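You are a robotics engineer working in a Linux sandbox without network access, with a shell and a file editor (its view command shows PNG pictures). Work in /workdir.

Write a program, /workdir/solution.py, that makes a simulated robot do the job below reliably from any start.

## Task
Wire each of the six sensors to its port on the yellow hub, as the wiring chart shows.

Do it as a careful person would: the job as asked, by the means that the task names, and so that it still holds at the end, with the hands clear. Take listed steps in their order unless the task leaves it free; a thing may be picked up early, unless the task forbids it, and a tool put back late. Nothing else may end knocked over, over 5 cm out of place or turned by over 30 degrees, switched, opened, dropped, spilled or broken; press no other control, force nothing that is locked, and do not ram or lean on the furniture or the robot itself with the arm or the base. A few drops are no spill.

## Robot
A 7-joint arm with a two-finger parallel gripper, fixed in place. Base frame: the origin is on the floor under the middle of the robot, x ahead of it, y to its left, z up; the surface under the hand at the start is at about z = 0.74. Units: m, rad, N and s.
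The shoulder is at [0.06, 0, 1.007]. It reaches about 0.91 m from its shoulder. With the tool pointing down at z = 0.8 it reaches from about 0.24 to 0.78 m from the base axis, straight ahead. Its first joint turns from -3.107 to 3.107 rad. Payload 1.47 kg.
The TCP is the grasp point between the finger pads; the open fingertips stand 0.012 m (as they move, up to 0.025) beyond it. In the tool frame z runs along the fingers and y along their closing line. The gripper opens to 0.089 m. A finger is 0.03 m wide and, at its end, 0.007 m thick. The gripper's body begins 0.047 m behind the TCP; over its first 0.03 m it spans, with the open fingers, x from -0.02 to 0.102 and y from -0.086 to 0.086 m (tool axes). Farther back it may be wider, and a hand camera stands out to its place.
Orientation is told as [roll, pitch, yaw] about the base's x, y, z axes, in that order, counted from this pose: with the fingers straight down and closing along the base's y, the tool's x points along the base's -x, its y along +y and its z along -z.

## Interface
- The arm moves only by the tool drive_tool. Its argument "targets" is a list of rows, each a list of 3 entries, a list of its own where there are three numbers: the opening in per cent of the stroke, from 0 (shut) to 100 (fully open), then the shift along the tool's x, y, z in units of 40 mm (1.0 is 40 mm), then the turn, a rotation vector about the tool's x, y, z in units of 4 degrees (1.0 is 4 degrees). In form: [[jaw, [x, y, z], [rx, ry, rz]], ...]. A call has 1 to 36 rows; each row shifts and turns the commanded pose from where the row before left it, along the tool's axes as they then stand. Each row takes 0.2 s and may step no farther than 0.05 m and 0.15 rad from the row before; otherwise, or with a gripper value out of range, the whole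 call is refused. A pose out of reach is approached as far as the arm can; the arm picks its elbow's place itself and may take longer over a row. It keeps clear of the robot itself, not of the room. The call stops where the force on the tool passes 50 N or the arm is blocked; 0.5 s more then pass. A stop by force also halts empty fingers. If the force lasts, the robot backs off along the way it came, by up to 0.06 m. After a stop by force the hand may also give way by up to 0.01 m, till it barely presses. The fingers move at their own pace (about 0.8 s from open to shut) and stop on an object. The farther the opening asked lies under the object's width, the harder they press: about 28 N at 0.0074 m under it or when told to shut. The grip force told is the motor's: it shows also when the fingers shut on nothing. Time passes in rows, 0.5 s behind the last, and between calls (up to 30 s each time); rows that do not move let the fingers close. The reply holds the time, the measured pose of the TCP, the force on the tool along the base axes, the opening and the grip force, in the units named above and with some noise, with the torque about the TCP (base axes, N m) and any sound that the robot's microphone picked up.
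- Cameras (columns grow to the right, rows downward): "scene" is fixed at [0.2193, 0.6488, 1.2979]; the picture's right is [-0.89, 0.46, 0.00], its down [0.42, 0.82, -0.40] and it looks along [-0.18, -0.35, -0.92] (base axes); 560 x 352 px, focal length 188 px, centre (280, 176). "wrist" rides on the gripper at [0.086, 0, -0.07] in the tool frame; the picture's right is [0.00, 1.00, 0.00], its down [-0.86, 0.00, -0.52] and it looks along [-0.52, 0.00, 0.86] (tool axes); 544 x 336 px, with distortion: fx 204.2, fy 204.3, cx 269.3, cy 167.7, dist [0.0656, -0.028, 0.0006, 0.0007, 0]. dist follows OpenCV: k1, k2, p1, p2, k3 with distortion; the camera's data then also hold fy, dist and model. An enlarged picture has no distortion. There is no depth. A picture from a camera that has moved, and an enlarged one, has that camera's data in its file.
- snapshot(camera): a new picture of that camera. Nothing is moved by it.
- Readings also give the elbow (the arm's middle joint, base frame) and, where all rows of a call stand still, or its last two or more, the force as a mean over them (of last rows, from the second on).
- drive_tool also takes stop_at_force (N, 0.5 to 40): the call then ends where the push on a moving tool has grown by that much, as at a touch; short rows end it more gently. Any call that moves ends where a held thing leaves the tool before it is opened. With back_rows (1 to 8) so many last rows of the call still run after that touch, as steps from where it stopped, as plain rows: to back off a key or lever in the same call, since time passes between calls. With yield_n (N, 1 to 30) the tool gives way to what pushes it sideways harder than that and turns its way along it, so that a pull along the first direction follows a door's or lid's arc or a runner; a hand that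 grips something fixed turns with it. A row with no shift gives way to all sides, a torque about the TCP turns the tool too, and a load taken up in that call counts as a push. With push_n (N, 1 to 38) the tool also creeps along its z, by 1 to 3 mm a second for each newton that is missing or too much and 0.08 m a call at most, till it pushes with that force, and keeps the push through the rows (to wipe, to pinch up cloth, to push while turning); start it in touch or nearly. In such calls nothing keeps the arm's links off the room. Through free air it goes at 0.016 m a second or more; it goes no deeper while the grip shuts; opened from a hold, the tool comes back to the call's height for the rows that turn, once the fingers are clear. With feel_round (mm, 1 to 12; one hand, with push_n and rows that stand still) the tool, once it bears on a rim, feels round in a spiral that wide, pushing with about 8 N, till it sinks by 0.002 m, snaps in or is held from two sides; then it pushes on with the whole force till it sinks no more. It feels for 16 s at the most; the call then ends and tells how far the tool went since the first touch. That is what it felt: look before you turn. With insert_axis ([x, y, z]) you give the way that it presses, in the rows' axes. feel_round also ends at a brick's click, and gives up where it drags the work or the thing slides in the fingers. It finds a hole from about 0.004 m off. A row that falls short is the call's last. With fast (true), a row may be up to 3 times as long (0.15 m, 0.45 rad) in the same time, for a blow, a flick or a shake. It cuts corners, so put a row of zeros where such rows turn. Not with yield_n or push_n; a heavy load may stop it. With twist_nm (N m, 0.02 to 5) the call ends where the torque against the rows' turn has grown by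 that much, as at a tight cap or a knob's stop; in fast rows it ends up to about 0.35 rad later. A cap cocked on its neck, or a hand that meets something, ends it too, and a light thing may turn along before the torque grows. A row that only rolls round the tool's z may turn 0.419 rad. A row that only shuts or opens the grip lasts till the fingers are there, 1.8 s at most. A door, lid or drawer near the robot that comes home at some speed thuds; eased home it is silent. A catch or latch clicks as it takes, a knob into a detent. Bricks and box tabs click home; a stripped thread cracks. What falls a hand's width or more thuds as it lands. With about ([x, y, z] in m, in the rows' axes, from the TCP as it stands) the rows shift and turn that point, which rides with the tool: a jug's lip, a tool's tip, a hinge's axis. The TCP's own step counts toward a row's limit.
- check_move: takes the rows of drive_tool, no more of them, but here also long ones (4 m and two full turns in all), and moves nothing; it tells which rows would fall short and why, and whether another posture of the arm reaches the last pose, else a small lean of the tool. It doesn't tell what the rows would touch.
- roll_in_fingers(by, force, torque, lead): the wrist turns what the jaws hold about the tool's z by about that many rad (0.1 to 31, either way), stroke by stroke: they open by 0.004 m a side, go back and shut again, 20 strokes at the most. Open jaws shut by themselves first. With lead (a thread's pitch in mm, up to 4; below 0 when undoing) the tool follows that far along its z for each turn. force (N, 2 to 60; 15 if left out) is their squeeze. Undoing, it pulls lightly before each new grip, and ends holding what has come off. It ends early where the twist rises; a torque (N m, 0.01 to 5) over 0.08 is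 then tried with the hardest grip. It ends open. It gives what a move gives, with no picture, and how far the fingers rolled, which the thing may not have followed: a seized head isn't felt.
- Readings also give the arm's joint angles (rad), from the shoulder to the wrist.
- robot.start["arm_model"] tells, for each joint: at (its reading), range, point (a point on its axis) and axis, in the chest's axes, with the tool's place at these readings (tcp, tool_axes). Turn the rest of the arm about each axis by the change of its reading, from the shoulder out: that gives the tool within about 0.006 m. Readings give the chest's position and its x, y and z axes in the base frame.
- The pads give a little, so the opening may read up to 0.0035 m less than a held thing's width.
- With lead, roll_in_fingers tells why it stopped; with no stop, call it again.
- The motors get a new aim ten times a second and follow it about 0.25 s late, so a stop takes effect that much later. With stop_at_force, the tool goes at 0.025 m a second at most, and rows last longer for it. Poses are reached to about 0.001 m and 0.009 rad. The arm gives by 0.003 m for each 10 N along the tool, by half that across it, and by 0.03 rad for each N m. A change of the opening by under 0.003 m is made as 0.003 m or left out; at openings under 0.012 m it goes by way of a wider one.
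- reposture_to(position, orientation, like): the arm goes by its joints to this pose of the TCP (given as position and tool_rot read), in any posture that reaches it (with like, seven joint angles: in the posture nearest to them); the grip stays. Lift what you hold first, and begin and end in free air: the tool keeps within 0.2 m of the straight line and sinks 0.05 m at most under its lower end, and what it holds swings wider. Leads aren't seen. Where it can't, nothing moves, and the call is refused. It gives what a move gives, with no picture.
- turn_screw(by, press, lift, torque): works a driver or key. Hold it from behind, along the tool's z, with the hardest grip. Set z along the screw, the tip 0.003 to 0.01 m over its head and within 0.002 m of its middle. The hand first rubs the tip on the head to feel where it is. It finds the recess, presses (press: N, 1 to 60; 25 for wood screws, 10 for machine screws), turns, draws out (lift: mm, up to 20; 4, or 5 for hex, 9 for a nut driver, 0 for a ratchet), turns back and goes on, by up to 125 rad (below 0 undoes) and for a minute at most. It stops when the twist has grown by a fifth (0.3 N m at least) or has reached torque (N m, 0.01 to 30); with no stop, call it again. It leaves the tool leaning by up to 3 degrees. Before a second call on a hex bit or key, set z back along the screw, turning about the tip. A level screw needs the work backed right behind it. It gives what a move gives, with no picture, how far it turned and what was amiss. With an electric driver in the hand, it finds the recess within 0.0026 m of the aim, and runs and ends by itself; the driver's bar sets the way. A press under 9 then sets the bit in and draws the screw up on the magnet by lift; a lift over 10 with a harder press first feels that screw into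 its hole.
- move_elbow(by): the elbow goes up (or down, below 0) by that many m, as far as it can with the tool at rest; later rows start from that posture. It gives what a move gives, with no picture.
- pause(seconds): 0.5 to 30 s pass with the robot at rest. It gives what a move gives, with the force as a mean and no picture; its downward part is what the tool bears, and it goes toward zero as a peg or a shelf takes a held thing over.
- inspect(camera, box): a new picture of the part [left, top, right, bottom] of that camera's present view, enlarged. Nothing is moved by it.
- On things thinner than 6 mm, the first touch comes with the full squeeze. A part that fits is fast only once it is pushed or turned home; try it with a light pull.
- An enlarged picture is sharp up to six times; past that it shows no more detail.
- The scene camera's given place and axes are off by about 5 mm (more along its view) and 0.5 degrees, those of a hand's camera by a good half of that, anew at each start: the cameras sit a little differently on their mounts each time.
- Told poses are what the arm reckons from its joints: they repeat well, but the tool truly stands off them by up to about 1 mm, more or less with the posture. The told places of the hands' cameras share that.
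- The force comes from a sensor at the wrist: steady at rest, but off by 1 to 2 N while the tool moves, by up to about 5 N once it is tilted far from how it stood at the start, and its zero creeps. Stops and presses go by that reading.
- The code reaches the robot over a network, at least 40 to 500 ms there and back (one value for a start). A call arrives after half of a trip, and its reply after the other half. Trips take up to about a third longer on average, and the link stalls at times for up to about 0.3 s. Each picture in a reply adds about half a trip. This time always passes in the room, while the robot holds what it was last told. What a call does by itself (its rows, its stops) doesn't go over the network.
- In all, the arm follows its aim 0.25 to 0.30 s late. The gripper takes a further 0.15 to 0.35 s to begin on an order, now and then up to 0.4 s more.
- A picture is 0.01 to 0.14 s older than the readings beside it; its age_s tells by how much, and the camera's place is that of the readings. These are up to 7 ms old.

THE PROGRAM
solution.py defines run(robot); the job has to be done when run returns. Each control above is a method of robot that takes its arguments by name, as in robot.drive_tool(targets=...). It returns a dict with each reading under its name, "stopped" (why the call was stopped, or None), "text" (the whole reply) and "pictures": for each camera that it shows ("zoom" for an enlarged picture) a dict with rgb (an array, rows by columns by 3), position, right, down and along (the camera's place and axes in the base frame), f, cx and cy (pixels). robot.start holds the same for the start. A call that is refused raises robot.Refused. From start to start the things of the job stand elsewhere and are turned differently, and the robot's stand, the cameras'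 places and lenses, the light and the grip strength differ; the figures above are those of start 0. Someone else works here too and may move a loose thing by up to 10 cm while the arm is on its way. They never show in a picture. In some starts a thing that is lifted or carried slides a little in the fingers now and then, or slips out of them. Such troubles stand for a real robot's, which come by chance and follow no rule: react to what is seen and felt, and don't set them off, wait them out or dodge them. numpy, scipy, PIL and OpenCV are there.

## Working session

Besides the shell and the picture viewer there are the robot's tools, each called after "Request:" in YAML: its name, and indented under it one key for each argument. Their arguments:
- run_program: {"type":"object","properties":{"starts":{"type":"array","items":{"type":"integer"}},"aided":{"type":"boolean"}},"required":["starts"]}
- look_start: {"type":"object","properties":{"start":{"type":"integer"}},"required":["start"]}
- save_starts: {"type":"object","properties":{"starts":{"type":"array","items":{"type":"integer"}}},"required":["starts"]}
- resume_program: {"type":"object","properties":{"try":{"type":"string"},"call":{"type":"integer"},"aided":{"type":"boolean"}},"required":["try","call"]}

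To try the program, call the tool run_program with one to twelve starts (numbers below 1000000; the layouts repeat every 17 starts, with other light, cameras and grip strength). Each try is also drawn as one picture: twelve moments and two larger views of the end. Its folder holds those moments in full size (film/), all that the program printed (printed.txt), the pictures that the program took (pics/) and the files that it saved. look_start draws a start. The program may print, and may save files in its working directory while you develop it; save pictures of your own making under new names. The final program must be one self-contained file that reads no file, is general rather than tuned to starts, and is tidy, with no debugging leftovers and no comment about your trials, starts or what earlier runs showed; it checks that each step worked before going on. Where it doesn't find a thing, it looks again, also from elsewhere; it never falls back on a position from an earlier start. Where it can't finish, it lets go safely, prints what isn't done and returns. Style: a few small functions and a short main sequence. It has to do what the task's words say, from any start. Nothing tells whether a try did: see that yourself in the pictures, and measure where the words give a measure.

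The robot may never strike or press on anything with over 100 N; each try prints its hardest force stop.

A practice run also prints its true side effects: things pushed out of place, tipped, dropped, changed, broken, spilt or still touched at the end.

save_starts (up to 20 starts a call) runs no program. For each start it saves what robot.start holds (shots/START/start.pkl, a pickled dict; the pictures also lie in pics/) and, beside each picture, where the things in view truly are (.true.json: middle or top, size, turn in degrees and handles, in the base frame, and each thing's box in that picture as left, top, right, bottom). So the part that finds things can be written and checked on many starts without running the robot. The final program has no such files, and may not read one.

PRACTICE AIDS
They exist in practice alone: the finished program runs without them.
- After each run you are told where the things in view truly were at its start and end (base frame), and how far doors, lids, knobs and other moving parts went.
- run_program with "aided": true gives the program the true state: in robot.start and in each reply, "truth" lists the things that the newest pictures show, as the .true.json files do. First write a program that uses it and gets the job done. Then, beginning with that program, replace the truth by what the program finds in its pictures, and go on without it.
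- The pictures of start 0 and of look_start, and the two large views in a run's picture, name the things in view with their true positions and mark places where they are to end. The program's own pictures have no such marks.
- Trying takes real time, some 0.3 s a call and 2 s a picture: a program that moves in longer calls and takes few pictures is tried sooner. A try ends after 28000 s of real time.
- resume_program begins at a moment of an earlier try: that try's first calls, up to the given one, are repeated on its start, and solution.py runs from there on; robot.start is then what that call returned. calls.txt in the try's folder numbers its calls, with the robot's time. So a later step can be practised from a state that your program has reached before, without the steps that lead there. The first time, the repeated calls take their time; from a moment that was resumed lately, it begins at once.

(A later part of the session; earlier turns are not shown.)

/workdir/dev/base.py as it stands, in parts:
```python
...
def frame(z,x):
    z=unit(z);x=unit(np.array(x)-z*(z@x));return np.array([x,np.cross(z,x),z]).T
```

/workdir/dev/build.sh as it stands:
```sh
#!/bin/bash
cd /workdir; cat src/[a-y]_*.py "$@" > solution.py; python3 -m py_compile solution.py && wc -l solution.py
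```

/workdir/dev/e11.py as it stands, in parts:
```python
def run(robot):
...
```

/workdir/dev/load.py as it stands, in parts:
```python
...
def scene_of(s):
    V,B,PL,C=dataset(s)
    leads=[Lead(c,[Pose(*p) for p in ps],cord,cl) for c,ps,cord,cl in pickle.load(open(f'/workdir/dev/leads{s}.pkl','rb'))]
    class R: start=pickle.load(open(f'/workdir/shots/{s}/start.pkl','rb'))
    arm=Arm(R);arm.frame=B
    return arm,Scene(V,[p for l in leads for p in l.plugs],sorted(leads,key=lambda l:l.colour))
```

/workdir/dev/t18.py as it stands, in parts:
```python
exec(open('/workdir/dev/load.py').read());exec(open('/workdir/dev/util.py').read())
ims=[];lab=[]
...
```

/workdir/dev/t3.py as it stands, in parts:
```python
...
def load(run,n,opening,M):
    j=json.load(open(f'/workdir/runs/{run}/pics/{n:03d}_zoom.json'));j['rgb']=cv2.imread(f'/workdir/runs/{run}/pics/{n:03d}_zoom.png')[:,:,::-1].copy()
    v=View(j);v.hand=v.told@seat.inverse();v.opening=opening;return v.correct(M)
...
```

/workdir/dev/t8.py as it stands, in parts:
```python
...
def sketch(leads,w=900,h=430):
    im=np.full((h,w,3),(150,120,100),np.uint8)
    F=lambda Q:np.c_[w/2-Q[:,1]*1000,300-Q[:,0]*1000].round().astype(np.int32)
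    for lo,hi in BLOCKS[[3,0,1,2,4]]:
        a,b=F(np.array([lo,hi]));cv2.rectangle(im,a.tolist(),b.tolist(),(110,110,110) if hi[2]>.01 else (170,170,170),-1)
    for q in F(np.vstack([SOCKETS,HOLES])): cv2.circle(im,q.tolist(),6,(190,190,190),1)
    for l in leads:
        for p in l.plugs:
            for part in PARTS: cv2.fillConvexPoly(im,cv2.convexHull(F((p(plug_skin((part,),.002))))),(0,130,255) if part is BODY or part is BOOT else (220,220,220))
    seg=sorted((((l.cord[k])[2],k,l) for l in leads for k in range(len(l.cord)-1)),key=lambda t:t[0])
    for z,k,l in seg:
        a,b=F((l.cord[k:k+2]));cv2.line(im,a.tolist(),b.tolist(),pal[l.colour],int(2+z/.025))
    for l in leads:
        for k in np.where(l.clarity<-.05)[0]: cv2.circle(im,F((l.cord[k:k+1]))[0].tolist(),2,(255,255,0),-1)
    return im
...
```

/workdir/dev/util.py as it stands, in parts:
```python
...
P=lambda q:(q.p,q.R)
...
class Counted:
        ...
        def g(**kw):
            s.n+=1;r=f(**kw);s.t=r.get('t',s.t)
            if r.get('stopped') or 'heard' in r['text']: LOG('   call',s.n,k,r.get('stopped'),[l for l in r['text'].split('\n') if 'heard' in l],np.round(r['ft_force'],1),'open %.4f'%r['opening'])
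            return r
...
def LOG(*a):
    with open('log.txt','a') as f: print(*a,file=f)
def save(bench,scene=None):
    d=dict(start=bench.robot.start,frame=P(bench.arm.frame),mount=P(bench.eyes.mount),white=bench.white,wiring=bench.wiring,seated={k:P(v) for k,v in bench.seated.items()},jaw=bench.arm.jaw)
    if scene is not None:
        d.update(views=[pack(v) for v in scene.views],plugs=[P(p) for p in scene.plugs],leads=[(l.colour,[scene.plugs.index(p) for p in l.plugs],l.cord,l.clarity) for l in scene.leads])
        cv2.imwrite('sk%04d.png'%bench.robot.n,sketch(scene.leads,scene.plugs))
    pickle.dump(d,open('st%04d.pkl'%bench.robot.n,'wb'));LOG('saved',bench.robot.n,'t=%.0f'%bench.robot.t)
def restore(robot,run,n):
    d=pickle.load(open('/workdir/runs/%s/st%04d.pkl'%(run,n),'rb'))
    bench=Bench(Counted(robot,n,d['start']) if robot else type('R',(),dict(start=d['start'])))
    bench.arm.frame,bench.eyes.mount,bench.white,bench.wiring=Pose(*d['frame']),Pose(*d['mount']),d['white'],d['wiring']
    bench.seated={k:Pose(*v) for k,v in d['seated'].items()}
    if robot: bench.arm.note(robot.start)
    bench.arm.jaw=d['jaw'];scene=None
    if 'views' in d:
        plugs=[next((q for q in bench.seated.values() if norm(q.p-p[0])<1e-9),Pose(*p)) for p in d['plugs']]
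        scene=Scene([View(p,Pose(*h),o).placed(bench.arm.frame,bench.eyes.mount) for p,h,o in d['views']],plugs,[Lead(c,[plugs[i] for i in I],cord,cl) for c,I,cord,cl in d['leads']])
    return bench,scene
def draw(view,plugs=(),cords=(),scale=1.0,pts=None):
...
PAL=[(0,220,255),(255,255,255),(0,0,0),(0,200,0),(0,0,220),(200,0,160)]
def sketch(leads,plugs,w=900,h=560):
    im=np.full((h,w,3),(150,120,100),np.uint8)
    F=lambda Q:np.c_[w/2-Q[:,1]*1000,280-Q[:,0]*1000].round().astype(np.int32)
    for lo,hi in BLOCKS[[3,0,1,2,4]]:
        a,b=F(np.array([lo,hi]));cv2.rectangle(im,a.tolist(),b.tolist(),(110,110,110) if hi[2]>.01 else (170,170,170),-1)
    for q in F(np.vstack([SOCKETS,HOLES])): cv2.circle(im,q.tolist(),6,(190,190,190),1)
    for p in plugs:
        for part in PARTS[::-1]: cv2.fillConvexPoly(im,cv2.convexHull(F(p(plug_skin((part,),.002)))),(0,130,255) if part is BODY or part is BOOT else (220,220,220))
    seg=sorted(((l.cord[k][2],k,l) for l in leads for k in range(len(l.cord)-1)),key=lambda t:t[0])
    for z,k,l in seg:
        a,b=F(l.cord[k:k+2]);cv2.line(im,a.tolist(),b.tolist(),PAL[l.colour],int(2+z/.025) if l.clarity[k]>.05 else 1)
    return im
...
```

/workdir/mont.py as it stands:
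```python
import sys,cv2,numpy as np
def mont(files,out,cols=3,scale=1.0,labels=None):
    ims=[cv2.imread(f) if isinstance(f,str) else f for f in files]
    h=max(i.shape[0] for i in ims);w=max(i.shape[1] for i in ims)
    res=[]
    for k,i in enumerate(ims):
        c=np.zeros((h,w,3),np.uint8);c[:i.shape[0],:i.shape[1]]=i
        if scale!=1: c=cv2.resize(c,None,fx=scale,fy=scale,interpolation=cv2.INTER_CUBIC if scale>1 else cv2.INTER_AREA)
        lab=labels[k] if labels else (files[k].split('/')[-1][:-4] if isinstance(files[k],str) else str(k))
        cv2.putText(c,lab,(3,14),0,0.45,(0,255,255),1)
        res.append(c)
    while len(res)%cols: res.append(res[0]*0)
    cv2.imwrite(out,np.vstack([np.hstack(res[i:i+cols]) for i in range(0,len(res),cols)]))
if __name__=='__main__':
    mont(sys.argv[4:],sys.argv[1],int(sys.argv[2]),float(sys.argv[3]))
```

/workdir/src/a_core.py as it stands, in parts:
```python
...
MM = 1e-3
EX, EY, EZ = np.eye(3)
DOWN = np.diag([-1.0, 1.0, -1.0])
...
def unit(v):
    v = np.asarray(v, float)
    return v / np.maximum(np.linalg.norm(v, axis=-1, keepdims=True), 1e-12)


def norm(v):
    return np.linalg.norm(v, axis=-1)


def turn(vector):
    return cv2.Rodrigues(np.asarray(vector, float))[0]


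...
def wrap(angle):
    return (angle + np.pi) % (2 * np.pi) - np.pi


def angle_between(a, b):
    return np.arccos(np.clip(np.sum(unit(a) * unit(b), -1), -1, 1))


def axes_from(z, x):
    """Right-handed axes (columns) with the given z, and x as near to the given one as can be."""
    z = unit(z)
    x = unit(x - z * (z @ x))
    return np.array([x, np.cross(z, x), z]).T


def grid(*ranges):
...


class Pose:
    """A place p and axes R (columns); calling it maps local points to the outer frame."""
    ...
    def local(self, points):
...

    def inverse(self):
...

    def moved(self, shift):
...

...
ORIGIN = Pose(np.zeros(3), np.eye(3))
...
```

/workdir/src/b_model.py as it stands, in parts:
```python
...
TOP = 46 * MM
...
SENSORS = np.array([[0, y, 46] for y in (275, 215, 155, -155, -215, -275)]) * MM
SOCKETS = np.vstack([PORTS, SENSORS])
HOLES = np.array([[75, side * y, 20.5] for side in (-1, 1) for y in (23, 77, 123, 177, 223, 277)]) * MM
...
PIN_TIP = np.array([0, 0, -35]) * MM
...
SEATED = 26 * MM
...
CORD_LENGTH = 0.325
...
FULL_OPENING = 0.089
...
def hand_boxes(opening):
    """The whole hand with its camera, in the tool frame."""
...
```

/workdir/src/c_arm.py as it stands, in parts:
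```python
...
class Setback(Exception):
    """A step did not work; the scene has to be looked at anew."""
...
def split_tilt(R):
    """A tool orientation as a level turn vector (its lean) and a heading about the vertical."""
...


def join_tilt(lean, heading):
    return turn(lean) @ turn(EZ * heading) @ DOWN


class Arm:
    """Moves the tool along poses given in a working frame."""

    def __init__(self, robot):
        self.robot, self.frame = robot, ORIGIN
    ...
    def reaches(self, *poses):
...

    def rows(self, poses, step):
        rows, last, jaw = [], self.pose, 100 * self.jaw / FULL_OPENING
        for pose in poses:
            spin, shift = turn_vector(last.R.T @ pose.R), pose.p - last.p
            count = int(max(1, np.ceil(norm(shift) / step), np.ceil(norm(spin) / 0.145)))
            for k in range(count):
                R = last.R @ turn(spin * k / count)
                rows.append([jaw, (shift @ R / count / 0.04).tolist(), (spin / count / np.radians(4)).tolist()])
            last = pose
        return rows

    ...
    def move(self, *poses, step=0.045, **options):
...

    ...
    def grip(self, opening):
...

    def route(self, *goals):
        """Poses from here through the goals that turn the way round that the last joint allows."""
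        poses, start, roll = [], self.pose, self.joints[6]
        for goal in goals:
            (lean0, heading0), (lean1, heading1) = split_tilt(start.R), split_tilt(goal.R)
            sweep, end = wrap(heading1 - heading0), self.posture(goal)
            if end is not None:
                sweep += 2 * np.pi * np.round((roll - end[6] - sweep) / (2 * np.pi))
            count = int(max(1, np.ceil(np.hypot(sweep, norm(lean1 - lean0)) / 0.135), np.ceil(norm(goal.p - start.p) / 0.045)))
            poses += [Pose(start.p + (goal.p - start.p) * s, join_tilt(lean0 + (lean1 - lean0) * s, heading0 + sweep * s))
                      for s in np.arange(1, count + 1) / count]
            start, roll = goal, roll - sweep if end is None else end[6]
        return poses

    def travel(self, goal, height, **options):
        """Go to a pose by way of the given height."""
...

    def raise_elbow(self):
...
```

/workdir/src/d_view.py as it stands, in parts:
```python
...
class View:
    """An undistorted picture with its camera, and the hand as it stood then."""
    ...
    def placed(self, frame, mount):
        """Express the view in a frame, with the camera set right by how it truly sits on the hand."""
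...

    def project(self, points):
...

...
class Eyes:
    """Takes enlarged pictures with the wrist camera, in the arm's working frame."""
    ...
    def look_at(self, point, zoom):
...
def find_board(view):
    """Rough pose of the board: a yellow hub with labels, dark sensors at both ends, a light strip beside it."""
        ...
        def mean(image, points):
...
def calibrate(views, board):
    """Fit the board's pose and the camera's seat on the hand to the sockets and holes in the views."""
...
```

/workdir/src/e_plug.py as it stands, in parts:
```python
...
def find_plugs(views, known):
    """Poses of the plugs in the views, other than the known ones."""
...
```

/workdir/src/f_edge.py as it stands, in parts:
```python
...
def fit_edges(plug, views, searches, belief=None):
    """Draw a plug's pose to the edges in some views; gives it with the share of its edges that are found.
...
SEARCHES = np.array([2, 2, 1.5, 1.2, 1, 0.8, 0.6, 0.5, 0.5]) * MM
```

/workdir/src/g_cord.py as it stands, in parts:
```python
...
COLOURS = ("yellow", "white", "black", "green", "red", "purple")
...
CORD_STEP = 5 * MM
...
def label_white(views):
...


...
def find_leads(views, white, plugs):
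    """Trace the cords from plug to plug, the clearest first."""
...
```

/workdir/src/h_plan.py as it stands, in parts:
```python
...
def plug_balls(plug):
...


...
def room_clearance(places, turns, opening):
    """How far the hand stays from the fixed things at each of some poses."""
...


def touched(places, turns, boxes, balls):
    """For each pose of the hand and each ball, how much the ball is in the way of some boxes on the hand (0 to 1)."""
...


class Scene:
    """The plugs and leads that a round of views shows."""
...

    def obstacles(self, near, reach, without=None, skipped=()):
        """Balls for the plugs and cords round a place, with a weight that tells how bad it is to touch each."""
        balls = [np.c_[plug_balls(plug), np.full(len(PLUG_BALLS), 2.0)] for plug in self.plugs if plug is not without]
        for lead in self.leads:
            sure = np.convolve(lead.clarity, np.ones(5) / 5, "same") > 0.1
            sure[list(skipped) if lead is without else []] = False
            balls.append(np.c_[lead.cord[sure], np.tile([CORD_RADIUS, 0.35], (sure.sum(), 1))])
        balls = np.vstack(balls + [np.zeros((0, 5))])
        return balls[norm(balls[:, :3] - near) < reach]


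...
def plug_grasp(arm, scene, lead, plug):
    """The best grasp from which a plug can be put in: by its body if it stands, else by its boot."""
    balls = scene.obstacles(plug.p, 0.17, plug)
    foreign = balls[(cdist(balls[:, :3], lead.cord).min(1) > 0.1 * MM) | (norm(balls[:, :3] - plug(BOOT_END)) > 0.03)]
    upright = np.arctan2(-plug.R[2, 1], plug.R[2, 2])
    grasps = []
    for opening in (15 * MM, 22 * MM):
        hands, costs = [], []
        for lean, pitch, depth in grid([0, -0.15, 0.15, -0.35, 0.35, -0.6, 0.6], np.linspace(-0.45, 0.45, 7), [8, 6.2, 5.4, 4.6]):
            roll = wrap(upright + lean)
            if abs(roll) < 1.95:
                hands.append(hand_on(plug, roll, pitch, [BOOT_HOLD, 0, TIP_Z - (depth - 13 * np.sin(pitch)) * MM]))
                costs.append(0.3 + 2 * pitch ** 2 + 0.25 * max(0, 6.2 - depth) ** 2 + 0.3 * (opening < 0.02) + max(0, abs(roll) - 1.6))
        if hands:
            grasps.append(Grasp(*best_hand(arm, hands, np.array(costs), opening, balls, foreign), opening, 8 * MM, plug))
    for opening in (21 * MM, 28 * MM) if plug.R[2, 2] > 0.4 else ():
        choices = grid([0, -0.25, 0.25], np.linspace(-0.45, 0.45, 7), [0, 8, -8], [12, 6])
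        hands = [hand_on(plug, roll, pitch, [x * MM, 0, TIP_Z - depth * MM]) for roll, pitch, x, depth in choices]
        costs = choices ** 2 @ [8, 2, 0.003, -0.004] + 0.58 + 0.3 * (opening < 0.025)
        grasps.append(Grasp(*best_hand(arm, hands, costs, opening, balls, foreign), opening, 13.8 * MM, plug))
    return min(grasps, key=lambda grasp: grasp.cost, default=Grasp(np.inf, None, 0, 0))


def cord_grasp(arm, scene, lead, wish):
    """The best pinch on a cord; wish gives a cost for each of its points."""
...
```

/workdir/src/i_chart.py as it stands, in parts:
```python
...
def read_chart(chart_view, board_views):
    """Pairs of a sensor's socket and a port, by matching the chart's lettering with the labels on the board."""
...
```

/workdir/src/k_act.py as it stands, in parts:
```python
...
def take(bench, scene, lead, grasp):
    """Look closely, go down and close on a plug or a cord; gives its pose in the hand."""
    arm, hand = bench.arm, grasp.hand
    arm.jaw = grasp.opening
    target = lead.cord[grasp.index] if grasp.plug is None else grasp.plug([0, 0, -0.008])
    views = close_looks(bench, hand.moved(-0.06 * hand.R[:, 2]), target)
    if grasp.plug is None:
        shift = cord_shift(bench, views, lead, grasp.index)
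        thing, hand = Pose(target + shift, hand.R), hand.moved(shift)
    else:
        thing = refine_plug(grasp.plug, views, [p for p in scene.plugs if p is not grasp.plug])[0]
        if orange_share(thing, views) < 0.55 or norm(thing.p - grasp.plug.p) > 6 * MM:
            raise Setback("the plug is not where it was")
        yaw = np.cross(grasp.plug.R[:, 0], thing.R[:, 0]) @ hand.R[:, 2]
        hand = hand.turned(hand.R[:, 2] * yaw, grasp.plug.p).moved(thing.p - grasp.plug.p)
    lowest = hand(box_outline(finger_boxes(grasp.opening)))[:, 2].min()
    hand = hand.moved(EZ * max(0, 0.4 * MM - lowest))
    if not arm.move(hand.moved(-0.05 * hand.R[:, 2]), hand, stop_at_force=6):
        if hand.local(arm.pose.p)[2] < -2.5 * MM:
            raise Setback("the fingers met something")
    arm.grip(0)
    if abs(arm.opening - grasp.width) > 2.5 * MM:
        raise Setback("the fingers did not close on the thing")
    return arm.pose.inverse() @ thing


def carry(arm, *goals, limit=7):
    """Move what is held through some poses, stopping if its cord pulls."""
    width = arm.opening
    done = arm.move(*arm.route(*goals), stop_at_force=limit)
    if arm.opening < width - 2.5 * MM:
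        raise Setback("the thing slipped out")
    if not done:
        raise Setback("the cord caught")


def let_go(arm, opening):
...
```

View /workdir/v/f.png

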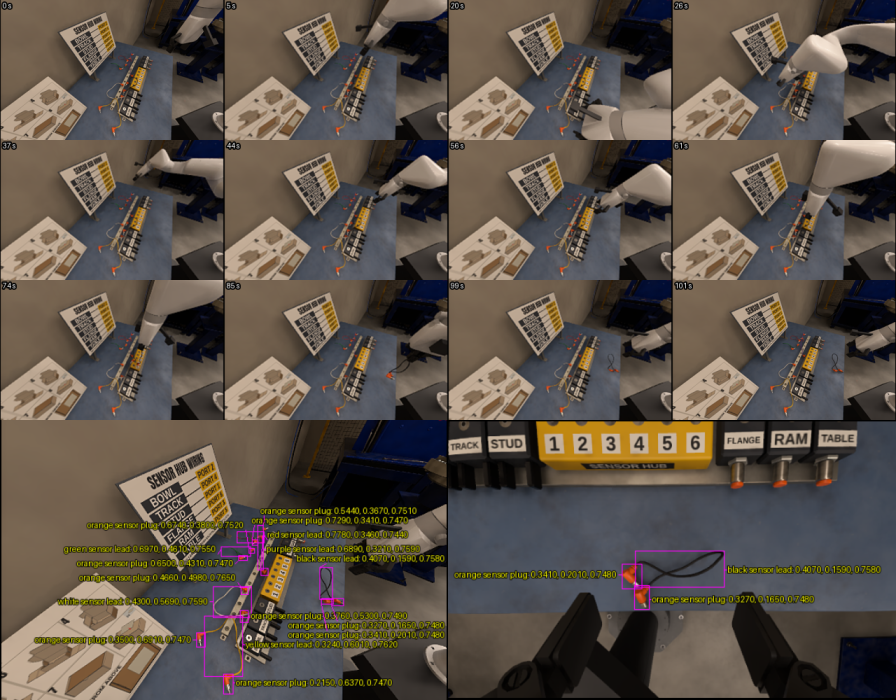

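```bash
cd /workdir && python3 - <<'E'
import re
p='src/c_arm.py';s=open(p).read()
s=s.replace("""            if end is not None:
                sweep +=""","""            if end is not None and (abs(sweep) > 0.1 or norm((goal.p - start.p)[:2]) > 0.08):
                sweep +=""")
s=s.replace("start, roll = goal, roll - sweep if end is None else end[6]","start, roll = goal, roll - sweep + (0 if end is None else wrap(end[6] - roll + sweep))")
s=s.replace('''    def rows(self, poses, step):''','''    def within_reach(self, pose):
        """The pose, or the nearest one at its height that the arm reaches."""
        outward = unit((pose.p - self.frame.local(self.model.points[0])) * [1, 1, 0])
        shifts = sorted(np.arange(-0.3, 0.2, 0.02), key=abs)
        return next((near for near in (pose.moved(shift * outward) for shift in shifts) if self.reaches(near)), pose)

    def rows(self, poses, step):''')
s=s.replace('''def join_tilt(lean, heading):
    return turn(lean) @ turn(EZ * heading) @ DOWN
''','''def join_tilt(lean, heading):
    return turn(lean) @ turn(EZ * heading) @ DOWN


def upright(place, height, R):
    """The hand with its fingers straight down at a height over a place, heading as some axes do."""
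    return Pose([place[0], place[1], height], join_tilt(np.zeros(3), split_tilt(R)[1]))
''')
open(p,'w').write(s)
p='src/h_plan.py';s=open(p).read()
s=s.replace("upright = np.arctan2(-plug.R[2, 1], plug.R[2, 2])","from_above = np.arctan2(-plug.R[2, 1], plug.R[2, 2])").replace("wrap(upright + lean)","wrap(from_above + lean)")
s+='''

# ---------------------------------------------------------------- choosing places

# Points on the top edges of the board's walls, with x pointing away from the wall.
WALLS = ([Pose([20 * MM, y * MM, TOP], np.eye(3)) for y in np.r_[-100:101:20, (SENSORS[:, 1:2] / MM + [-14, 14]).ravel()]]
         + [Pose([-50 * MM, y * MM, TOP], turn(EZ * np.pi)) for y in range(-100, 101, 20)]
         + [Pose([-12 * MM, side * 302 * MM, TOP], turn(EZ * side * np.pi / 2)) for side in (1, -1)])
PIN_BALL, PIN_RADIUS = 32.5 * MM, 2.7 * MM
TETHER = 0.265
LANE = -0.165


def cord_root(plug):
    """Where the cord has left a plug's boot and is free to bend."""
    return plug([35 * MM, 0, 0])


def stretch(plug, anchor):
    """How much of the tether it takes to join a plug to an anchor."""
    way = anchor - cord_root(plug)
    return norm(way) + 8 * MM * angle_between(plug.R[:, 0], way)


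def brushed(plugs, balls):
    """How much each ball is in the way of a plug that goes through some poses (0 to 1)."""
    own = np.vstack([plug_balls(plug) for plug in plugs])
    gaps = cdist(balls[:, :3], own[:, :3]) - own[:, 3] - balls[:, 3:4]
    return np.clip((1.5 * MM - gaps.min(1)) / (3 * MM), 0, 1)


def path_cost(hands, plugs, opening, balls):
    """How bad it is to take the hand and the plug in it through some poses."""
    places, turns = np.array([hand.p for hand in hands]), np.array([hand.R for hand in hands])
    if room_clearance(places, turns, opening).min() < MM:
        return np.inf
    balls = balls[norm(balls[:, :3] - places[0]) < 0.2]
    return (touched(places, turns, hand_boxes(opening), balls).max(0) + 2 * brushed(plugs, balls)) @ balls[:, 4]


def held_roll(held):
    """How far a held plug's pin is turned about the boot, away from along the fingers."""
    return np.arctan2(held.R[2, 1], -held.R[2, 2])


def roll_path(held, wall):
    """Poses of the hand and the plug that turn the pin down against a wall."""
    roll = held_roll(held)
    start = max(0.45, np.pi / 2 - abs(roll))

    def plug_at(rise, slope):
        depth = np.interp(rise, [0.45, 1.0], [11, 4.5]) * MM
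        place = [PIN_RADIUS + PIN_BALL * np.cos(rise), 0, PIN_BALL * np.sin(rise) - depth]
        return wall @ Pose(place, axes_from([np.cos(slope), 0, np.sin(slope)], -np.sign(roll) * EY))

    rises, slopes = np.linspace(start, np.pi / 2, 9), np.linspace(start, np.pi / 2 - abs(roll), 9)
    return [plug_at(rise, slope) @ held.inverse() for rise, slope in zip(rises, slopes)], [plug_at(rise, rise) for rise in rises]


def best_wall(arm, balls, held, socket, anchor):
    """The freest piece of wall near a socket at which to turn the held plug; None if its pin points down already."""
    if abs(held_roll(held)) < 0.3:
        return None
    costs = []
    for wall in WALLS:
        hands, plugs = (poses[::2] for poses in roll_path(held, wall))
        above = [[pose.moved(EZ * rise) for pose in (poses[0], poses[-1]) for rise in (0.02, 0.04)] for poses in (hands, plugs)]
        costs.append(6 * norm(wall.p - SOCKETS[socket]) + path_cost(hands + above[0], plugs + above[1], 8 * MM, balls))
        if anchor is not None:
            costs[-1] += 300 * max(0, max(stretch(plug, anchor) for plug in plugs) - TETHER + 0.02)
    for k in np.argsort(costs):
        if costs[k] < 15 and arm.reaches(*roll_path(held, WALLS[k])[0][::8]):
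            return WALLS[k]
    raise Setback("there is no free wall to turn the plug at")


def plug_over(socket, heading, gap):
    """An upright plug with its pin's tip so far above a socket; at heading 0 its boot points at the robot."""
    return Pose(SOCKETS[socket] - PIN_TIP + gap * EZ, turn(EZ * (np.pi + heading)))


def best_heading(arm, balls, held, socket, partner):
    """The way for a plug's boot to point: to the robot's side, a little to the other end, and clear of the rest."""
    wish = np.sign(SOCKETS[socket, 1] - SOCKETS[partner, 1]) * (0.15 if socket < 6 else 0.45)
    wish *= norm(SOCKETS[socket] - SOCKETS[partner]) > 0.15
    headings, costs = wish + np.arange(-6, 7) * 0.15, []
    for heading in headings:
        plugs = [plug_over(socket, heading, gap) for gap in (-9 * MM, 5 * MM, 25 * MM)]
        hands = [plug @ held.inverse() for plug in plugs]
        costs.append(3 * (heading - wish) ** 2 + path_cost(hands, plugs, 18 * MM, balls) if arm.reaches(hands[0]) else np.inf)
    return headings[np.argmin(costs)]


def crowding(places, balls, reach):
    """How much lies within some reach of each place, seen from above."""
    return np.clip(1 - cdist(places[:, :2], balls[:, :2]) / reach, 0, 1) @ balls[:, 4]


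def landing_spot(balls, stops, partner):
    """A free place on the robot's side for a loose plug, from which its cord just reaches some stops."""
    spots = grid(LANE + np.array([-0.015, 0, 0.015]), np.arange(-0.4, 0.41, 0.02), [0])
    slack = cdist(spots, stops).max(1) - 0.29
    costs = crowding(spots, balls, 0.08) + (slack / 0.03) ** 2 + 5 * norm(spots - SOCKETS[partner]) + 10 * np.abs(spots[:, 0] - LANE)
    return spots[costs.argmin()]


def best_lane(balls, tail, near, anchor, tether):
    """Start and end of a free stretch of table on the robot's side along which to lay a cord's tail."""
    lanes = grid(LANE + np.array([-0.02, 0, 0.02]), np.arange(-0.42, 0.43, 0.03), [1, -1])
    starts = lanes * [1, 1, 0]
    ends = starts + np.outer(lanes[:, 2], EY) * 0.9 * tail
    costs = sum(crowding(starts + (ends - starts) * share, balls, 0.08) for share in np.linspace(0, 1, 5))
    costs += 2 * norm(starts - near) + 10 * np.abs(starts[:, 0] - LANE) + 100 * np.maximum(np.abs(ends[:, 1]) - 0.38, 0)
    if anchor is not None:
        costs += 60 * (np.maximum(norm(ends - anchor) - tether, 0) + np.maximum(norm(starts - anchor) - tether, 0))
    return starts[costs.argmin()], ends[costs.argmin()]
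'''
open(p,'w').write(s)
E
cat > src/j_bench.py <<'E'


# ---------------------------------------------------------------- looking at the bench

CLEAR = 0.17
# Places for the camera, each with the x at which it looks.
STANDPOINTS = np.array([(0, 0.11, 0.03), (0, 0.33, 0.03), (0.18, 0.37, 0.16), (0.18, 0.19, 0.16), (0.18, 0, 0.16),
                        (0.18, -0.19, 0.16), (0.18, -0.37, 0.16), (0, -0.33, 0.03), (0, -0.11, 0.03),
                        (-0.17, -0.36, -0.13), (-0.05, -0.24, -0.13), (-0.14, -0.12, -0.13), (-0.04, 0, -0.13),
                        (-0.14, 0.12, -0.13), (-0.05, 0.24, -0.13), (-0.17, 0.36, -0.13)])


class Bench:
    """The arm and its camera at the board, and what is known of the job."""

    def __init__(self, robot):
        self.robot, self.arm = robot, Arm(robot)
        self.eyes = Eyes(robot, self.arm)
        self.white, self.wiring = None, []
        self.seated, self.failures = {}, []
        self.rest = None

    def stand_at(self, eye, spin=0.0, pitch=0.45, roll=0.0):
        """Bring the camera to a place, or as near to it as the arm reaches."""
        outward = unit((eye - self.arm.frame.inverse().p) * [1, 1, 0])
        for shift, more_spin, more_pitch in grid(sorted(np.arange(-0.25, 0.15, 0.025), key=abs), [0, 0.5, -0.5], [0, 0.2, -0.2]):
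            R = turn(EZ * (np.pi + spin + more_spin)) @ DOWN @ turn(EY * (pitch + more_pitch)) @ turn(EX * roll)
            pose = Pose(eye + shift * outward - R @ self.eyes.seat.p, R)
            if self.arm.reaches(pose):
                self.arm.travel(pose, CLEAR)
                return self.arm.raise_elbow()

    def look_round(self, interest=None):
        """Views from all standpoints, or from those that show some places of interest."""
        left = [stand for stand in STANDPOINTS if interest is None
                or ((np.abs(interest[:, 0] - stand[2]) < 0.14) & (np.abs(interest[:, 1] - stand[1]) < 0.28)).any()]
        self.arm.jaw, views = FULL_OPENING, []
        while left:
            x, y, aim = left.pop(norm(np.array(left)[:, :2] - self.arm.pose.p[:2]).argmin())
            self.stand_at(np.array([x, y, 0.29]))
            views += [self.eyes.look_at([aim, np.clip(y + side, -0.32, 0.32), 0], 1.7) for side in (-0.13, 0.13)]
        return views

    def settle_in(self):
        """Find the board and how the camera sits on the hand; gives the views taken for that."""
        self.arm.frame = find_board(View(self.robot.start["pictures"]["scene"]))[0]
        self.arm.jaw = FULL_OPENING
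        self.stand_at(np.array([0.1, 0, 0.38]), pitch=0.3)
        self.arm.frame = find_board(self.eyes.look_at([0.05, 0, 0], 1.05).placed(ORIGIN, ORIGIN))[0]
        views = []
        for side in (-1, 1):
            self.stand_at(np.array([0.06, 0.1 * side, 0.28]), 1.3 * side, -0.1, -0.25 * side)
            views += [self.eyes.look_at([0.03, side * y, 0.03], 2.2) for y in (0.07, -0.06)]
        views += self.look_round(HOLES)
        self.arm.frame, self.eyes.mount = calibrate(views, self.arm.frame)
        self.white = label_white(views)
        return views

    def learn_wiring(self, board_views):
        for eye, spin in (([0.02, 0, 0.42], 3.0), ([-0.03, 0.05, 0.46], -2.9), ([0, -0.05, 0.38], 2.8)):
            self.stand_at(np.array(eye), spin, -0.54)
            try:
                self.wiring = read_chart(self.eyes.look_at(CHART([0, -0.14, 0]), 1.1), board_views)
                return
            except Setback as setback:
                print("Looking again:", setback)
        raise Setback("the chart could not be read")

    def scene_in(self, views):
        known = list(self.seated.values())
        plugs = known + find_plugs(views, known)
        return Scene(views, plugs, find_leads(views, self.white, plugs))
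E
python3 - <<'E'
p='/workdir/src/k_act.py';s=open(p).read()
head=s[:s.index('def carry(')]
head=head.replace("""    arm.grip(0)
    if abs(""","""    arm.grip(0)
    bench.rest = arm.pose
    if abs(""")
s=head+'''def let_go(bench):
    arm, bench.rest = bench.arm, None
    arm.grip(arm.opening + 10 * MM)
    arm.shift(-0.06 * arm.pose.R[:, 2])


# ---------------------------------------------------------------- carrying

def carry(arm, *goals, limit=7):
    """Move what is held through some poses, stopping if its cord pulls."""
    width = arm.opening
    done = arm.move(*arm.route(*goals), **({"stop_at_force": limit} if limit else {}))
    if arm.opening < 0.6 * width:
        raise Setback("the thing slipped out")
    if not done:
        raise Setback("the cord caught")


def tethered(poses, anchor, tether):
    """Poses drawn in to where a cord from an anchor, if there is one, lets the hand go."""
    if anchor is None:
        return poses
    return [pose.moved(unit(anchor - pose.p) * max(0, norm(anchor - pose.p) - tether)) for pose in poses]


def lift_free(arm, end, tail, R, anchor=None, tether=0.0):
    """Lift what is held till the tail of its cord, which ends at a place, hangs free."""
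    here = arm.pose
    poses = [upright(here.p, min(0.15, tail + 0.05), here.R), upright([min(end[0], 0.1), end[1]], tail + 0.11, R)]
    carry(arm, here.moved(-0.04 * here.R[:, 2]), *map(arm.within_reach, tethered(poses, anchor, tether)))


def land(arm, spot, tail, goal, anchor=None, tether=0.0):
    """Set the end of the hanging tail down at a spot, and pay the cord out on the way to a goal."""
    middle = upright(spot + 0.6 * (goal.p - spot), max(0.6 * tail, goal.p[2]), goal.R)
    poses = tethered([upright(spot, tail + 0.11, goal.R), upright(spot, 0.78 * tail, goal.R), middle, goal], anchor, tether)
    carry(arm, arm.within_reach(poses[0]))
    carry(arm, *map(arm.within_reach, poses[1:]), limit=0 if anchor is None else 7)


def put_down(bench):
    """After a setback: set down what is held at its place of rest, and take the hand clear."""
    arm, rest = bench.arm, bench.rest
    if rest is not None and arm.opening > 1.5 * MM:
        if norm(arm.pose.p - rest.p) > 5 * MM:
            height = min(0.12, max(arm.pose.p[2], rest.p[2] + 0.04) + 0.5 * norm((arm.pose.p - rest.p)[:2]))
            arm.travel(rest.moved(EZ * 0.04), height, stop_at_force=10)
            arm.shift(-0.038 * EZ, stop_at_force=3)
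        let_go(bench)
    elif arm.pose.p[2] < CLEAR - 0.05:
        arm.grip(max(arm.jaw, 12 * MM))
        arm.shift(-0.05 * arm.pose.R[:, 2])
    bench.rest = None


# ---------------------------------------------------------------- putting a plug in

def roll_upright(arm, held, wall):
    """Roll the held plug in the fingers till its pin points down; gives its new pose in the hand."""
    hands, plugs = roll_path(held, wall)
    away = wall.R[:, 0]
    carry(arm, hands[0].moved(6 * MM * away + 0.04 * EZ), hands[0].moved(6 * MM * away))
    turned = arm.move(*hands, stop_at_force=14)
    held = arm.pose.inverse() @ plugs[-1]
    arm.shift(5 * MM * away + 0.01 * EZ)
    if not turned:
        raise Setback("the plug did not turn")
    return held


def measure_held(bench, held):
    """The pose of the held plug in the hand, from a close view."""
    hand, by_boot = bench.arm.pose, bench.arm.opening < 11 * MM
    view = bench.eyes.look_at((hand @ held)([0, 0, -0.012]), 4)
    guess, fits = hand @ held, []
    belief = guess, hand.R, [0.002, 0.0005, 0.002, 0.3 if by_boot else 0.05, 0.3, 0.03]
    for roll, pitch in grid([0, -0.2, 0.2] if by_boot else [0], [0, -0.2, 0.2]):
        fits.append(fit_edges(guess.turned(hand.R @ [roll, pitch, 0], guess.p), [view], SEARCHES, belief))
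    plug, found = max(fits, key=lambda fit: fit[1])
    if found < 0.55:
        raise Setback("the plug is not seen in the hand")
    return hand.inverse() @ plug


def line_up(bench, held, socket, heading):
    """Bring the held plug's pin just over a socket; gives the plug's pose in the hand."""
    for gap in (15 * MM, 4 * MM, 4 * MM, 4 * MM):
        carry(bench.arm, plug_over(socket, heading, gap) @ held.inverse())
        before, held = held, measure_held(bench, held)
        if norm(before(PIN_TIP) - held(PIN_TIP)) < MM and gap < 5 * MM:
            break
    return held


def push_in(bench, held, socket, heading):
    """Push the held plug into a socket till it clicks."""
    arm = bench.arm
    for _ in range(3):
        held = line_up(bench, held, socket, heading)
        ready, entered, pressed = (plug_over(socket, heading, gap * MM) @ held.inverse() for gap in (3, -4, -22))
        arm.move(ready)
        arm.move(entered, step=2 * MM, stop_at_force=6)
        if (arm.pose @ held)(PIN_TIP)[2] < TOP - 2.5 * MM:
            arm.move(pressed, step=2 * MM, stop_at_force=24)
            if "snap" in arm.reply["text"]:
                arm.shift(EZ * max(0, arm.force[2]) * 0.4 * MM)
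                bench.seated[socket] = plug_over(socket, heading, -9 * MM)
                return let_go(bench)
        arm.move(ready.moved(0.01 * EZ), stop_at_force=10)
    raise Setback("the plug did not click in")
'''
open(p,'w').write(s)
E
cat > src/l_job.py <<'E'


# ---------------------------------------------------------------- the steps of the job

TAIL = CORD_LENGTH + 0.035


def far_end(lead, index):
    return lead.cord[0 if index > len(lead.cord) / 2 else -1]


def plug_in(bench, scene, lead, grasp, socket, partner):
    """Take a plug and put it into a socket; gives the places where its lead should then lie."""
    arm, balls = bench.arm, scene.without(lead, bench.seated.get(partner)).obstacles(SOCKETS[socket], 1)
    anchor = cord_root(bench.seated[partner]) if partner in bench.seated else None
    held = take(bench, scene, lead, grasp)
    wall = best_wall(arm, balls, held, socket, anchor)
    first = plug_over(socket, 0, 0) @ held.inverse() if wall is None else roll_path(held, wall)[0][0]
    over, places = upright(first.p, 0.15, first.R), [SOCKETS[socket], SOCKETS[partner]]
    if anchor is None:
        spot = landing_spot(balls, [first.p, SOCKETS[socket] + SEATED * EZ], partner)
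        lift_free(arm, lead.cord[-1 if grasp.plug is lead.plugs[0] else 0], TAIL, over.R)
        bench.rest = arm.within_reach(upright([LANE, spot[1] - 0.2 * np.sign(spot[1])], 0.008, over.R))
        land(arm, spot, TAIL, over)
        places.append(spot)
    else:
        here = arm.pose
        poses = [here.moved(-0.04 * here.R[:, 2]), upright(here.p, 0.15, here.R), over]
        carry(arm, *tethered(poses, anchor, max(TETHER - 0.015, norm(here.p - anchor) - 0.01)))
    if wall is not None:
        held = roll_upright(arm, held, wall)
    heading = best_heading(arm, balls, held, socket, partner)
    above = plug_over(socket, heading, 0.055) @ held.inverse()
    carry(arm, *tethered([arm.pose.moved(EZ * max(0, above.p[2] - arm.pose.p[2])), above], anchor, TETHER))
    push_in(bench, held, socket, heading)
    return np.array(places)


def lay_out(bench, scene, lead, grasp, anchor):
    """Pinch a cord and lay its loose end flat on the free table; gives the places where it should then lie."""
    arm, lengths = bench.arm, np.array([grasp.index, len(lead.cord) - 1 - grasp.index]) * CORD_STEP
    end = lengths.argmax() if anchor is None else norm(lead.cord[[0, -1]] - anchor).argmax()
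    tail, tether = lengths[end] + 0.035, lengths[1 - end] - 0.035
    start, finish = best_lane(scene.without(lead).obstacles(np.zeros(3), 1), tail, lead.cord[-end], anchor, tether)
    trailing = np.sign((lead.cord[grasp.index + 4 * end - 2] - lead.cord[grasp.index]) @ grasp.hand.R[:, 0])
    goal = Pose(finish + 0.03 * EZ, axes_from(-EZ, trailing * (start - finish)))
    take(bench, scene, lead, grasp)
    lift_free(arm, lead.cord[-end], tail, goal.R, anchor, tether)
    bench.rest = arm.within_reach(tethered([goal], anchor, tether)[0])
    land(arm, start, tail, goal, anchor, tether)
    let_go(bench)
    return np.array([start, finish])


# ---------------------------------------------------------------- choosing the next step

def lead_balls(lead):
    return Scene([], lead.plugs, [lead]).obstacles(np.zeros(3), 1)


def cover(scene, lead):
    """How many other leads lie on a lead."""
    own, count = lead_balls(lead), 0
    for other in scene.leads:
        balls = lead_balls(other)
        i, j = np.nonzero(cdist(own[:, :2], balls[:, :2]) < own[:, 3:4] + balls[:, 3] + MM)
        count += other is not lead and (balls[j, 2] > own[i, 2]).any()
    return count


def in_the_way(balls, pair):
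    """How much some balls lie on a pair of sockets, or where the lead between them is to run."""
    low, high = np.sort(SOCKETS[list(pair), 1])
    between = (balls[:, 0] < 0.01) & (balls[:, 1] > low - 0.03) & (balls[:, 1] < high + 0.03)
    return 0.3 * between.sum() + 10 * any(brushed([plug_over(s, 0, gap) for gap in (-9 * MM, 15 * MM)], balls).any() for s in pair)


def mistrust(bench, place):
    return 1.5 * sum(norm(place - failure) < 0.02 for failure in bench.failures)


def best_grasp(bench, scene, lead, plugs, wish):
    """The best grasp on one of some plugs of a lead, or else on its cord."""
    grasps = [plug_grasp(bench.arm, scene, lead, plug) for plug in plugs]
    for grasp, plug in zip(grasps, plugs):
        grasp.cost += mistrust(bench, plug.p)
    if min([grasp.cost for grasp in grasps] + [np.inf]) > 2.5:
        grasps.append(cord_grasp(bench.arm, scene, lead, 2.5 + wish + [mistrust(bench, point) for point in lead.cord]))
    return min(grasps, key=lambda grasp: grasp.cost)


def finish_lead(bench, scene, socket, partner):
    """The grasp for the loose end of the lead that is in the partner socket."""
    fixed = bench.seated[partner]
    lead = next((lead for lead in scene.leads if fixed in lead.plugs), None)
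    if lead is None:
        raise Setback("the cord of a seated plug is not seen")
    loose = [plug for plug in lead.plugs if plug not in bench.seated.values() and lead.clarity.mean() > 0.45]
    from_end = np.arange(len(lead.cord))[::-1 if lead.plugs[0] is fixed else 1]
    return lead, best_grasp(bench, scene, lead, loose, 0.004 * (from_end - 10) ** 2), socket, partner


def begin_lead(bench, scene, pairs):
    """The free lead that is best taken next, with its grasp and the sockets for it."""
    free = [lead for lead in scene.leads if not any(plug in bench.seated.values() for plug in lead.plugs)]
    options = []
    for lead in free:
        others = np.vstack([lead_balls(other) for other in free if other is not lead] + [np.zeros((0, 5))])
        costs = [in_the_way(others, pair) + 4 * (norm(np.subtract(*SOCKETS[list(pair)])) < 0.15) + 5 * abs(SOCKETS[pair[0], 1])
                 for pair in pairs]
        on_board = min(3.0, 0.2 * (lead.cord[:, 0] < 0.015).sum())
        doubt = 3 * (len(lead.plugs) < 2) + 4 * max(0, 0.5 - lead.clarity.mean())
        options.append((min(costs) + 2 * cover(scene, lead) + doubt - on_board, lead, pairs[np.argmin(costs)]))
    best = np.inf, None
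    for cost, lead, (sensor, port) in sorted(options, key=lambda option: option[0]):
        if cost < best[0] - 0.5:
            from_end = np.minimum(np.arange(len(lead.cord)), np.arange(len(lead.cord))[::-1])
            grasp = best_grasp(bench, scene, lead, lead.plugs, 0.03 * np.abs(from_end - 12))
            best = min(best, (cost + grasp.cost, (lead, grasp, port, sensor)), key=lambda option: option[0])
    if best[1] is None:
        raise Setback("no loose lead can be taken")
    return best[1]


def next_step(bench, scene):
    """Do what brings the job on; gives the places to look at afterwards."""
    halves = [(a, b) for pair in bench.wiring for a, b in (pair, pair[::-1]) if b in bench.seated and a not in bench.seated]
    pairs = [pair for pair in bench.wiring if not set(pair) & set(bench.seated)]
    lead, grasp, socket, partner = finish_lead(bench, scene, *halves[0]) if halves else begin_lead(bench, scene, pairs)
    if grasp.hand is None:
        raise Setback("the loose end cannot be taken")
    bench.failures.append(lead.cord[grasp.index] if grasp.plug is None else grasp.plug.p)
    if grasp.plug is None:
        places = lay_out(bench, scene, lead, grasp, cord_root(bench.seated[partner]) if halves else None)
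    else:
        places = plug_in(bench, scene, lead, grasp, socket, partner)
    bench.failures.pop()
    return None if socket in bench.seated and partner in bench.seated else np.vstack([places, SOCKETS[[socket, partner]]])


def wire_up(bench, views):
    for _ in range(45):
        if len(bench.seated) == len(SOCKETS):
            break
        try:
            interest = next_step(bench, bench.scene_in(views))
        except Setback as setback:
            print("Looking again:", setback)
            put_down(bench)
            interest = None
        views = bench.look_round(interest)
    return views
E
python3 - <<'E'
p='/workdir/src/h_plan.py';s=open(p).read()
s=s.replace('''    def obstacles(self''','''    def without(self, lead, kept=None):
        """The scene as it is once a lead has been taken up, but for one plug that may be kept."""
        plugs = [plug for plug in self.plugs if plug is kept or plug not in lead.plugs]
        return Scene(self.views, plugs, [other for other in self.leads if other is not lead])

    def obstacles(self''')
open(p,'w').write(s)
p='/workdir/src/l_job.py';s=open(p).read()
s=s.replace('''def far_end(lead, index):
    return lead.cord[0 if index > len(lead.cord) / 2 else -1]


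''','')
open(p,'w').write(s)
E
cat > dev/t20.py <<'E'
exec(open('/workdir/dev/load.py').read())
for s in range(17):
    arm,sc=scene_of(s)
    b=Bench(arm.robot);b.arm=arm;b.wiring=[(6,1),(7,3),(8,0),(9,5),(10,2),(11,4)]
    t=time.time();lead,g,so,pa=begin_lead(b,sc,b.wiring);t1=time.time()
    print(s,COLOURS[lead.colour],'plug' if g.plug else 'cord %d'%g.index,'%.1f'%g.cost,so,pa,[int(cover(sc,l)) for l in sc.leads],'%.1fs'%(t1-t),end=' ')
    if g.plug:
        held=g.hand.inverse()@g.plug;balls=sc.without(lead).obstacles(np.zeros(3),1)
        w=best_wall(arm,balls,held,so,None)
        if w:
            H,Q=roll_path(held,w);print('roll %.2f'%held_roll(held),w.p[:2],H[0].R[:,2].round(2),H[-1].R[:,2].round(2),'%.2f'%held_roll(H[-1].inverse()@Q[-1]),landing_spot(balls,[H[0].p,SOCKETS[so]+SEATED*EZ],pa)[:2],'%.2f'%best_heading(arm,balls,H[-1].inverse()@Q[-1],so,pa),'%.1fs'%(time.time()-t1),end='')
    print()
E
python3 dev/t20.py
```

```text
0 green plug 0.3 3 7 [1, 0, 2, 0, 1, 1] 0.8s roll -0.82 [ 0.02 -0.02] [ 0.    0.15 -0.99] [ 0.    0.15 -0.99] -0.00 [-0.165  0.18 ] -0.15 0.2s
1 purple plug 0.6 3 7 [1, 0, 2, 1, 1, 1] 0.5s roll 1.78 [-0.05 -0.02] [-0.61  0.15 -0.78] [ 0.    0.15 -0.99] -0.00 [-0.165  0.2  ] -0.15 0.2s
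2 yellow plug 0.4 3 7 [0, 0, 2, 1, 0, 0] 0.3s roll 0.87 [ 0.02 -0.02] [-0.  0. -1.] [-0.  0. -1.] 0.00 [-0.165  0.14 ] -0.15 0.2s
3 yellow plug 0.3 2 10 [0, 0, 0, 0, 1, 0] 0.3s roll 1.58 [-0.05  0.02] [-0.44  0.   -0.9 ] [ 0.  0. -1.] -0.00 [-0.165 -0.2  ] 0.15 0.2s
4 purple plug 0.4 3 7 [0, 1, 1, 0, 1, 0] 1.8s 
5 black cord 42 2.9 3 7 [0, 0, 0, 0, 0, 0] 1.2s 
6 yellow plug 0.4 3 7 [0, 0, 0, 0, 1, 2] 0.2s roll 1.65 [0.02 0.  ] [ 0.5   0.15 -0.86] [-0.    0.15 -0.99] -0.00 [-0.165  0.16 ] -0.15 0.3s
7 red plug 1.4 3 7 [2, 0, 1, 0, 0, 1] 0.2s roll 1.62 [-0.05 -0.02] [-0.47  0.15 -0.87] [ 0.    0.15 -0.99] 0.00 [-0.165  0.2  ] -0.15 0.2s
8 white plug 0.4 3 7 [0, 0, 1, 1, 1, 1] 0.6s 
9 black plug 0.0 3 7 [0, 1, 0, 1, 1, 0] 0.8s 
10 red plug 0.0 3 7 [1, 2, 1, 0, 0, 0] 0.9s 
11 black cord 50 2.7 3 7 [0, 0, 0, 0, 0, 0] 0.3s 
12 black plug 0.3 3 7 [1, 1, 0, 1, 1, 1] 0.3s roll 1.58 [-0.05 -0.02] [-0.44 -0.15 -0.89] [ 0.   -0.15 -0.99] -0.00 [-0.165  0.2  ] -0.15 0.3s
13 green plug 0.7 2 10 [0, 0, 0, 0, 0, 0] 0.7s 
14 purple cord 52 2.9 2 10 [1, 1, 2, 1, 0, 0] 1.7s 
15 white plug 0.4 3 7 [0, 1, 0, 1, 0, 0] 2.1s roll 1.56 [ 0.02 -0.04] [ 0.42  0.15 -0.89] [-0.    0.15 -0.99] -0.00 [-0.165  0.12 ] -0.15 0.3s
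16 red plug 0.4 3 7 [2, 1, 1, 0, 0, 1] 0.5s roll 0.65 [ 0.02 -0.02] [-0.    0.15 -0.99] [-0.    0.15 -0.99] -0.00 [-0.165  0.14 ] -0.15 0.2s
```

```bash
cd /workdir && python3 - <<'E'
p='dev/util.py';s=open(p).read()
s=s.replace("seated={k:P(v) for k,v in bench.seated.items()},jaw=bench.arm.jaw)","seated={k:P(v) for k,v in bench.seated.items()},jaw=bench.arm.jaw,failures=bench.failures)")
s=s.replace("    bench.arm.jaw=d['jaw'];scene=None","    bench.arm.jaw=d['jaw'];scene=None;bench.failures=d.get('failures',[])")
s=s.replace(";LOG('saved',bench.robot.n,'t=%.0f'%bench.robot.t)","")
s=s.replace("def sketch(leads,plugs,w=900,h=560):","def sketch(leads,plugs,w=960,h=580):").replace("280-Q[:,0]*1000","300-Q[:,0]*1000")
open(p,'w').write(s)
E
cat > dev/main.py <<'E'

exec(open('/workdir/dev/cfg.py').read())
B=[None]
class Enough(BaseException): pass
def N(): return B[0].robot.n
def keep(name,im): cv2.imwrite('d%04d_%s.jpg'%(N(),name),im)
def scene_pic(name,point=None,zoom=3):
    b=B[0];v=View(b.robot.start['pictures']['scene']).placed(b.arm.frame,ORIGIN)
    c=v.project(b.arm.pose.p if point is None else point);h=np.array([280,176])/zoom;c=np.clip(c,h,np.array([560,352])-h)
    keep(name,b.robot.inspect(camera='scene',box=np.r_[c-h,c+h].tolist())['pictures']['zoom']['rgb'][:,:,::-1])
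def wrapf(name,before=None,after=None):
    f=globals()[name]
    def g(*a,**k):
        if before: before(*a,**k)
        r=f(*a,**k)
        if after: after(r,*a,**k)
        return r
    globals()[name]=g
_look=Eyes.look_at;LAST=[]
def look(s,*a): v=_look(s,*a);LAST[:]=LAST[-1:]+[v];return v
Eyes.look_at=look
mm=lambda p:np.round(np.asarray(p)*1e3).astype(int).tolist()
STEP=[0]
def b_step(bench,scene):
    save(bench,scene);STEP[0]+=1
    LOG('== call',N(),'t=%.0f'%bench.robot.t,'real %.0f'%(time.time()-T0),'seated',sorted(bench.seated),'views',len(scene.views),'plugs',len(scene.plugs),' '.join('%s%d:%.2f'%(COLOURS[l.colour][0],len(l.plugs),l.clarity.mean()) for l in scene.leads))
    if STEP[0]>STEPS: raise Enough()
wrapf('next_step',b_step)
def b_take(bench,scene,lead,g): LOG(' take',COLOURS[lead.colour],'cord %d'%g.index if g.plug is None else 'plug w%.0f roll %.2f'%(g.width*1e3,held_roll(g.hand.inverse()@g.plug)),'cost %.1f'%g.cost,'at',mm(g.hand.p),'z',g.hand.R[:,2].round(2))
def a_take(r,bench,scene,lead,g): keep('take',draw(LAST[-1],[] if g.plug is None else [bench.arm.pose@r],pts=(bench.arm.pose@r).p[None]))
wrapf('take',b_take,a_take)
wrapf('lift_free',None,lambda r,arm,end,tail,*a:(scene_pic('hang',arm.pose.p-EZ*tail*.6,2) if PICS else 0))
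wrapf('land',lambda arm,spot,tail,goal,*a:LOG(' land',N(),mm(spot),'->',mm(goal.p)))
def b_roll(arm,held,wall): LOG(' roll',N(),'wall',mm(wall.p[:2]),'roll %.2f'%held_roll(held))
wrapf('roll_upright',b_roll)
wrapf('push_in',lambda b,h,s,hd:LOG(' push',N(),'socket',s,'heading %.2f'%hd))
_fit=fit_edges;FITS=[]
def fit_edges(*a): r=_fit(*a);FITS.append(r);return r
_meas=measure_held
def measure_held(bench,held):
    FITS.clear()
    try: return _meas(bench,held)
    finally:
        p,f=max(FITS,key=lambda t:t[1]);h=bench.arm.pose.inverse()@p
        LOG('  held',N(),'found %.2f'%f,'tip moved',((h(PIN_TIP)-held(PIN_TIP))*1e3).round(1),'roll %.2f pitch %.2f'%(held_roll(h),h.R[2,0]),'open %.1f'%(bench.arm.opening*1e3))
        keep('held',draw(LAST[-1],[p]))
def b_put(bench):
    import sys
    LOG(' SETBACK',N(),sys.exc_info()[1],'at',mm(bench.arm.pose.p),'F',bench.arm.force.round(1),'open %.1f'%(bench.arm.opening*1e3))
    if LAST: keep('last',draw(LAST[-1]))
    keep('fail',draw(bench.eyes.look_at(bench.arm.pose.p,1.3)));scene_pic('fail')
wrapf('put_down',b_put)
def run(robot):
    global T0
    T0=time.time()
    try:
        if RESUME:
            key=min(RESUME,key=lambda k:abs(pickle.load(open('/workdir/runs/%s/st%04d.pkl'%k,'rb')).get('t',0)-robot.start['t']))
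            bench,scene=restore(robot,*key);B[0]=bench;views=scene.views
        else:
            B[0]=bench=Bench(Counted(robot));views=bench.settle_in()
            bench.learn_wiring(views);LOG('wiring',bench.wiring,bench.wiring==[(6,1),(7,3),(8,0),(9,5),(10,2),(11,4)]);keep('chart',draw(LAST[-1]))
        views=wire_up(bench,views);save(bench,bench.scene_in(views))
    except Enough: pass
    except Exception:
        import traceback;LOG(traceback.format_exc());print('EXC')
    print('seated',len(B[0].seated),'steps',STEP[0],'t %.0f real %.0f'%(B[0].robot.t,time.time()-T0))
E
sed -i "s/jaw=bench.arm.jaw,failures/t=bench.robot.t,jaw=bench.arm.jaw,failures/" dev/util.py
echo "STEPS=2;PICS=1;RESUME=[]" > dev/cfg.py; dev/build.sh dev/util.py dev/main.py
```

```text
1866 solution.py
```

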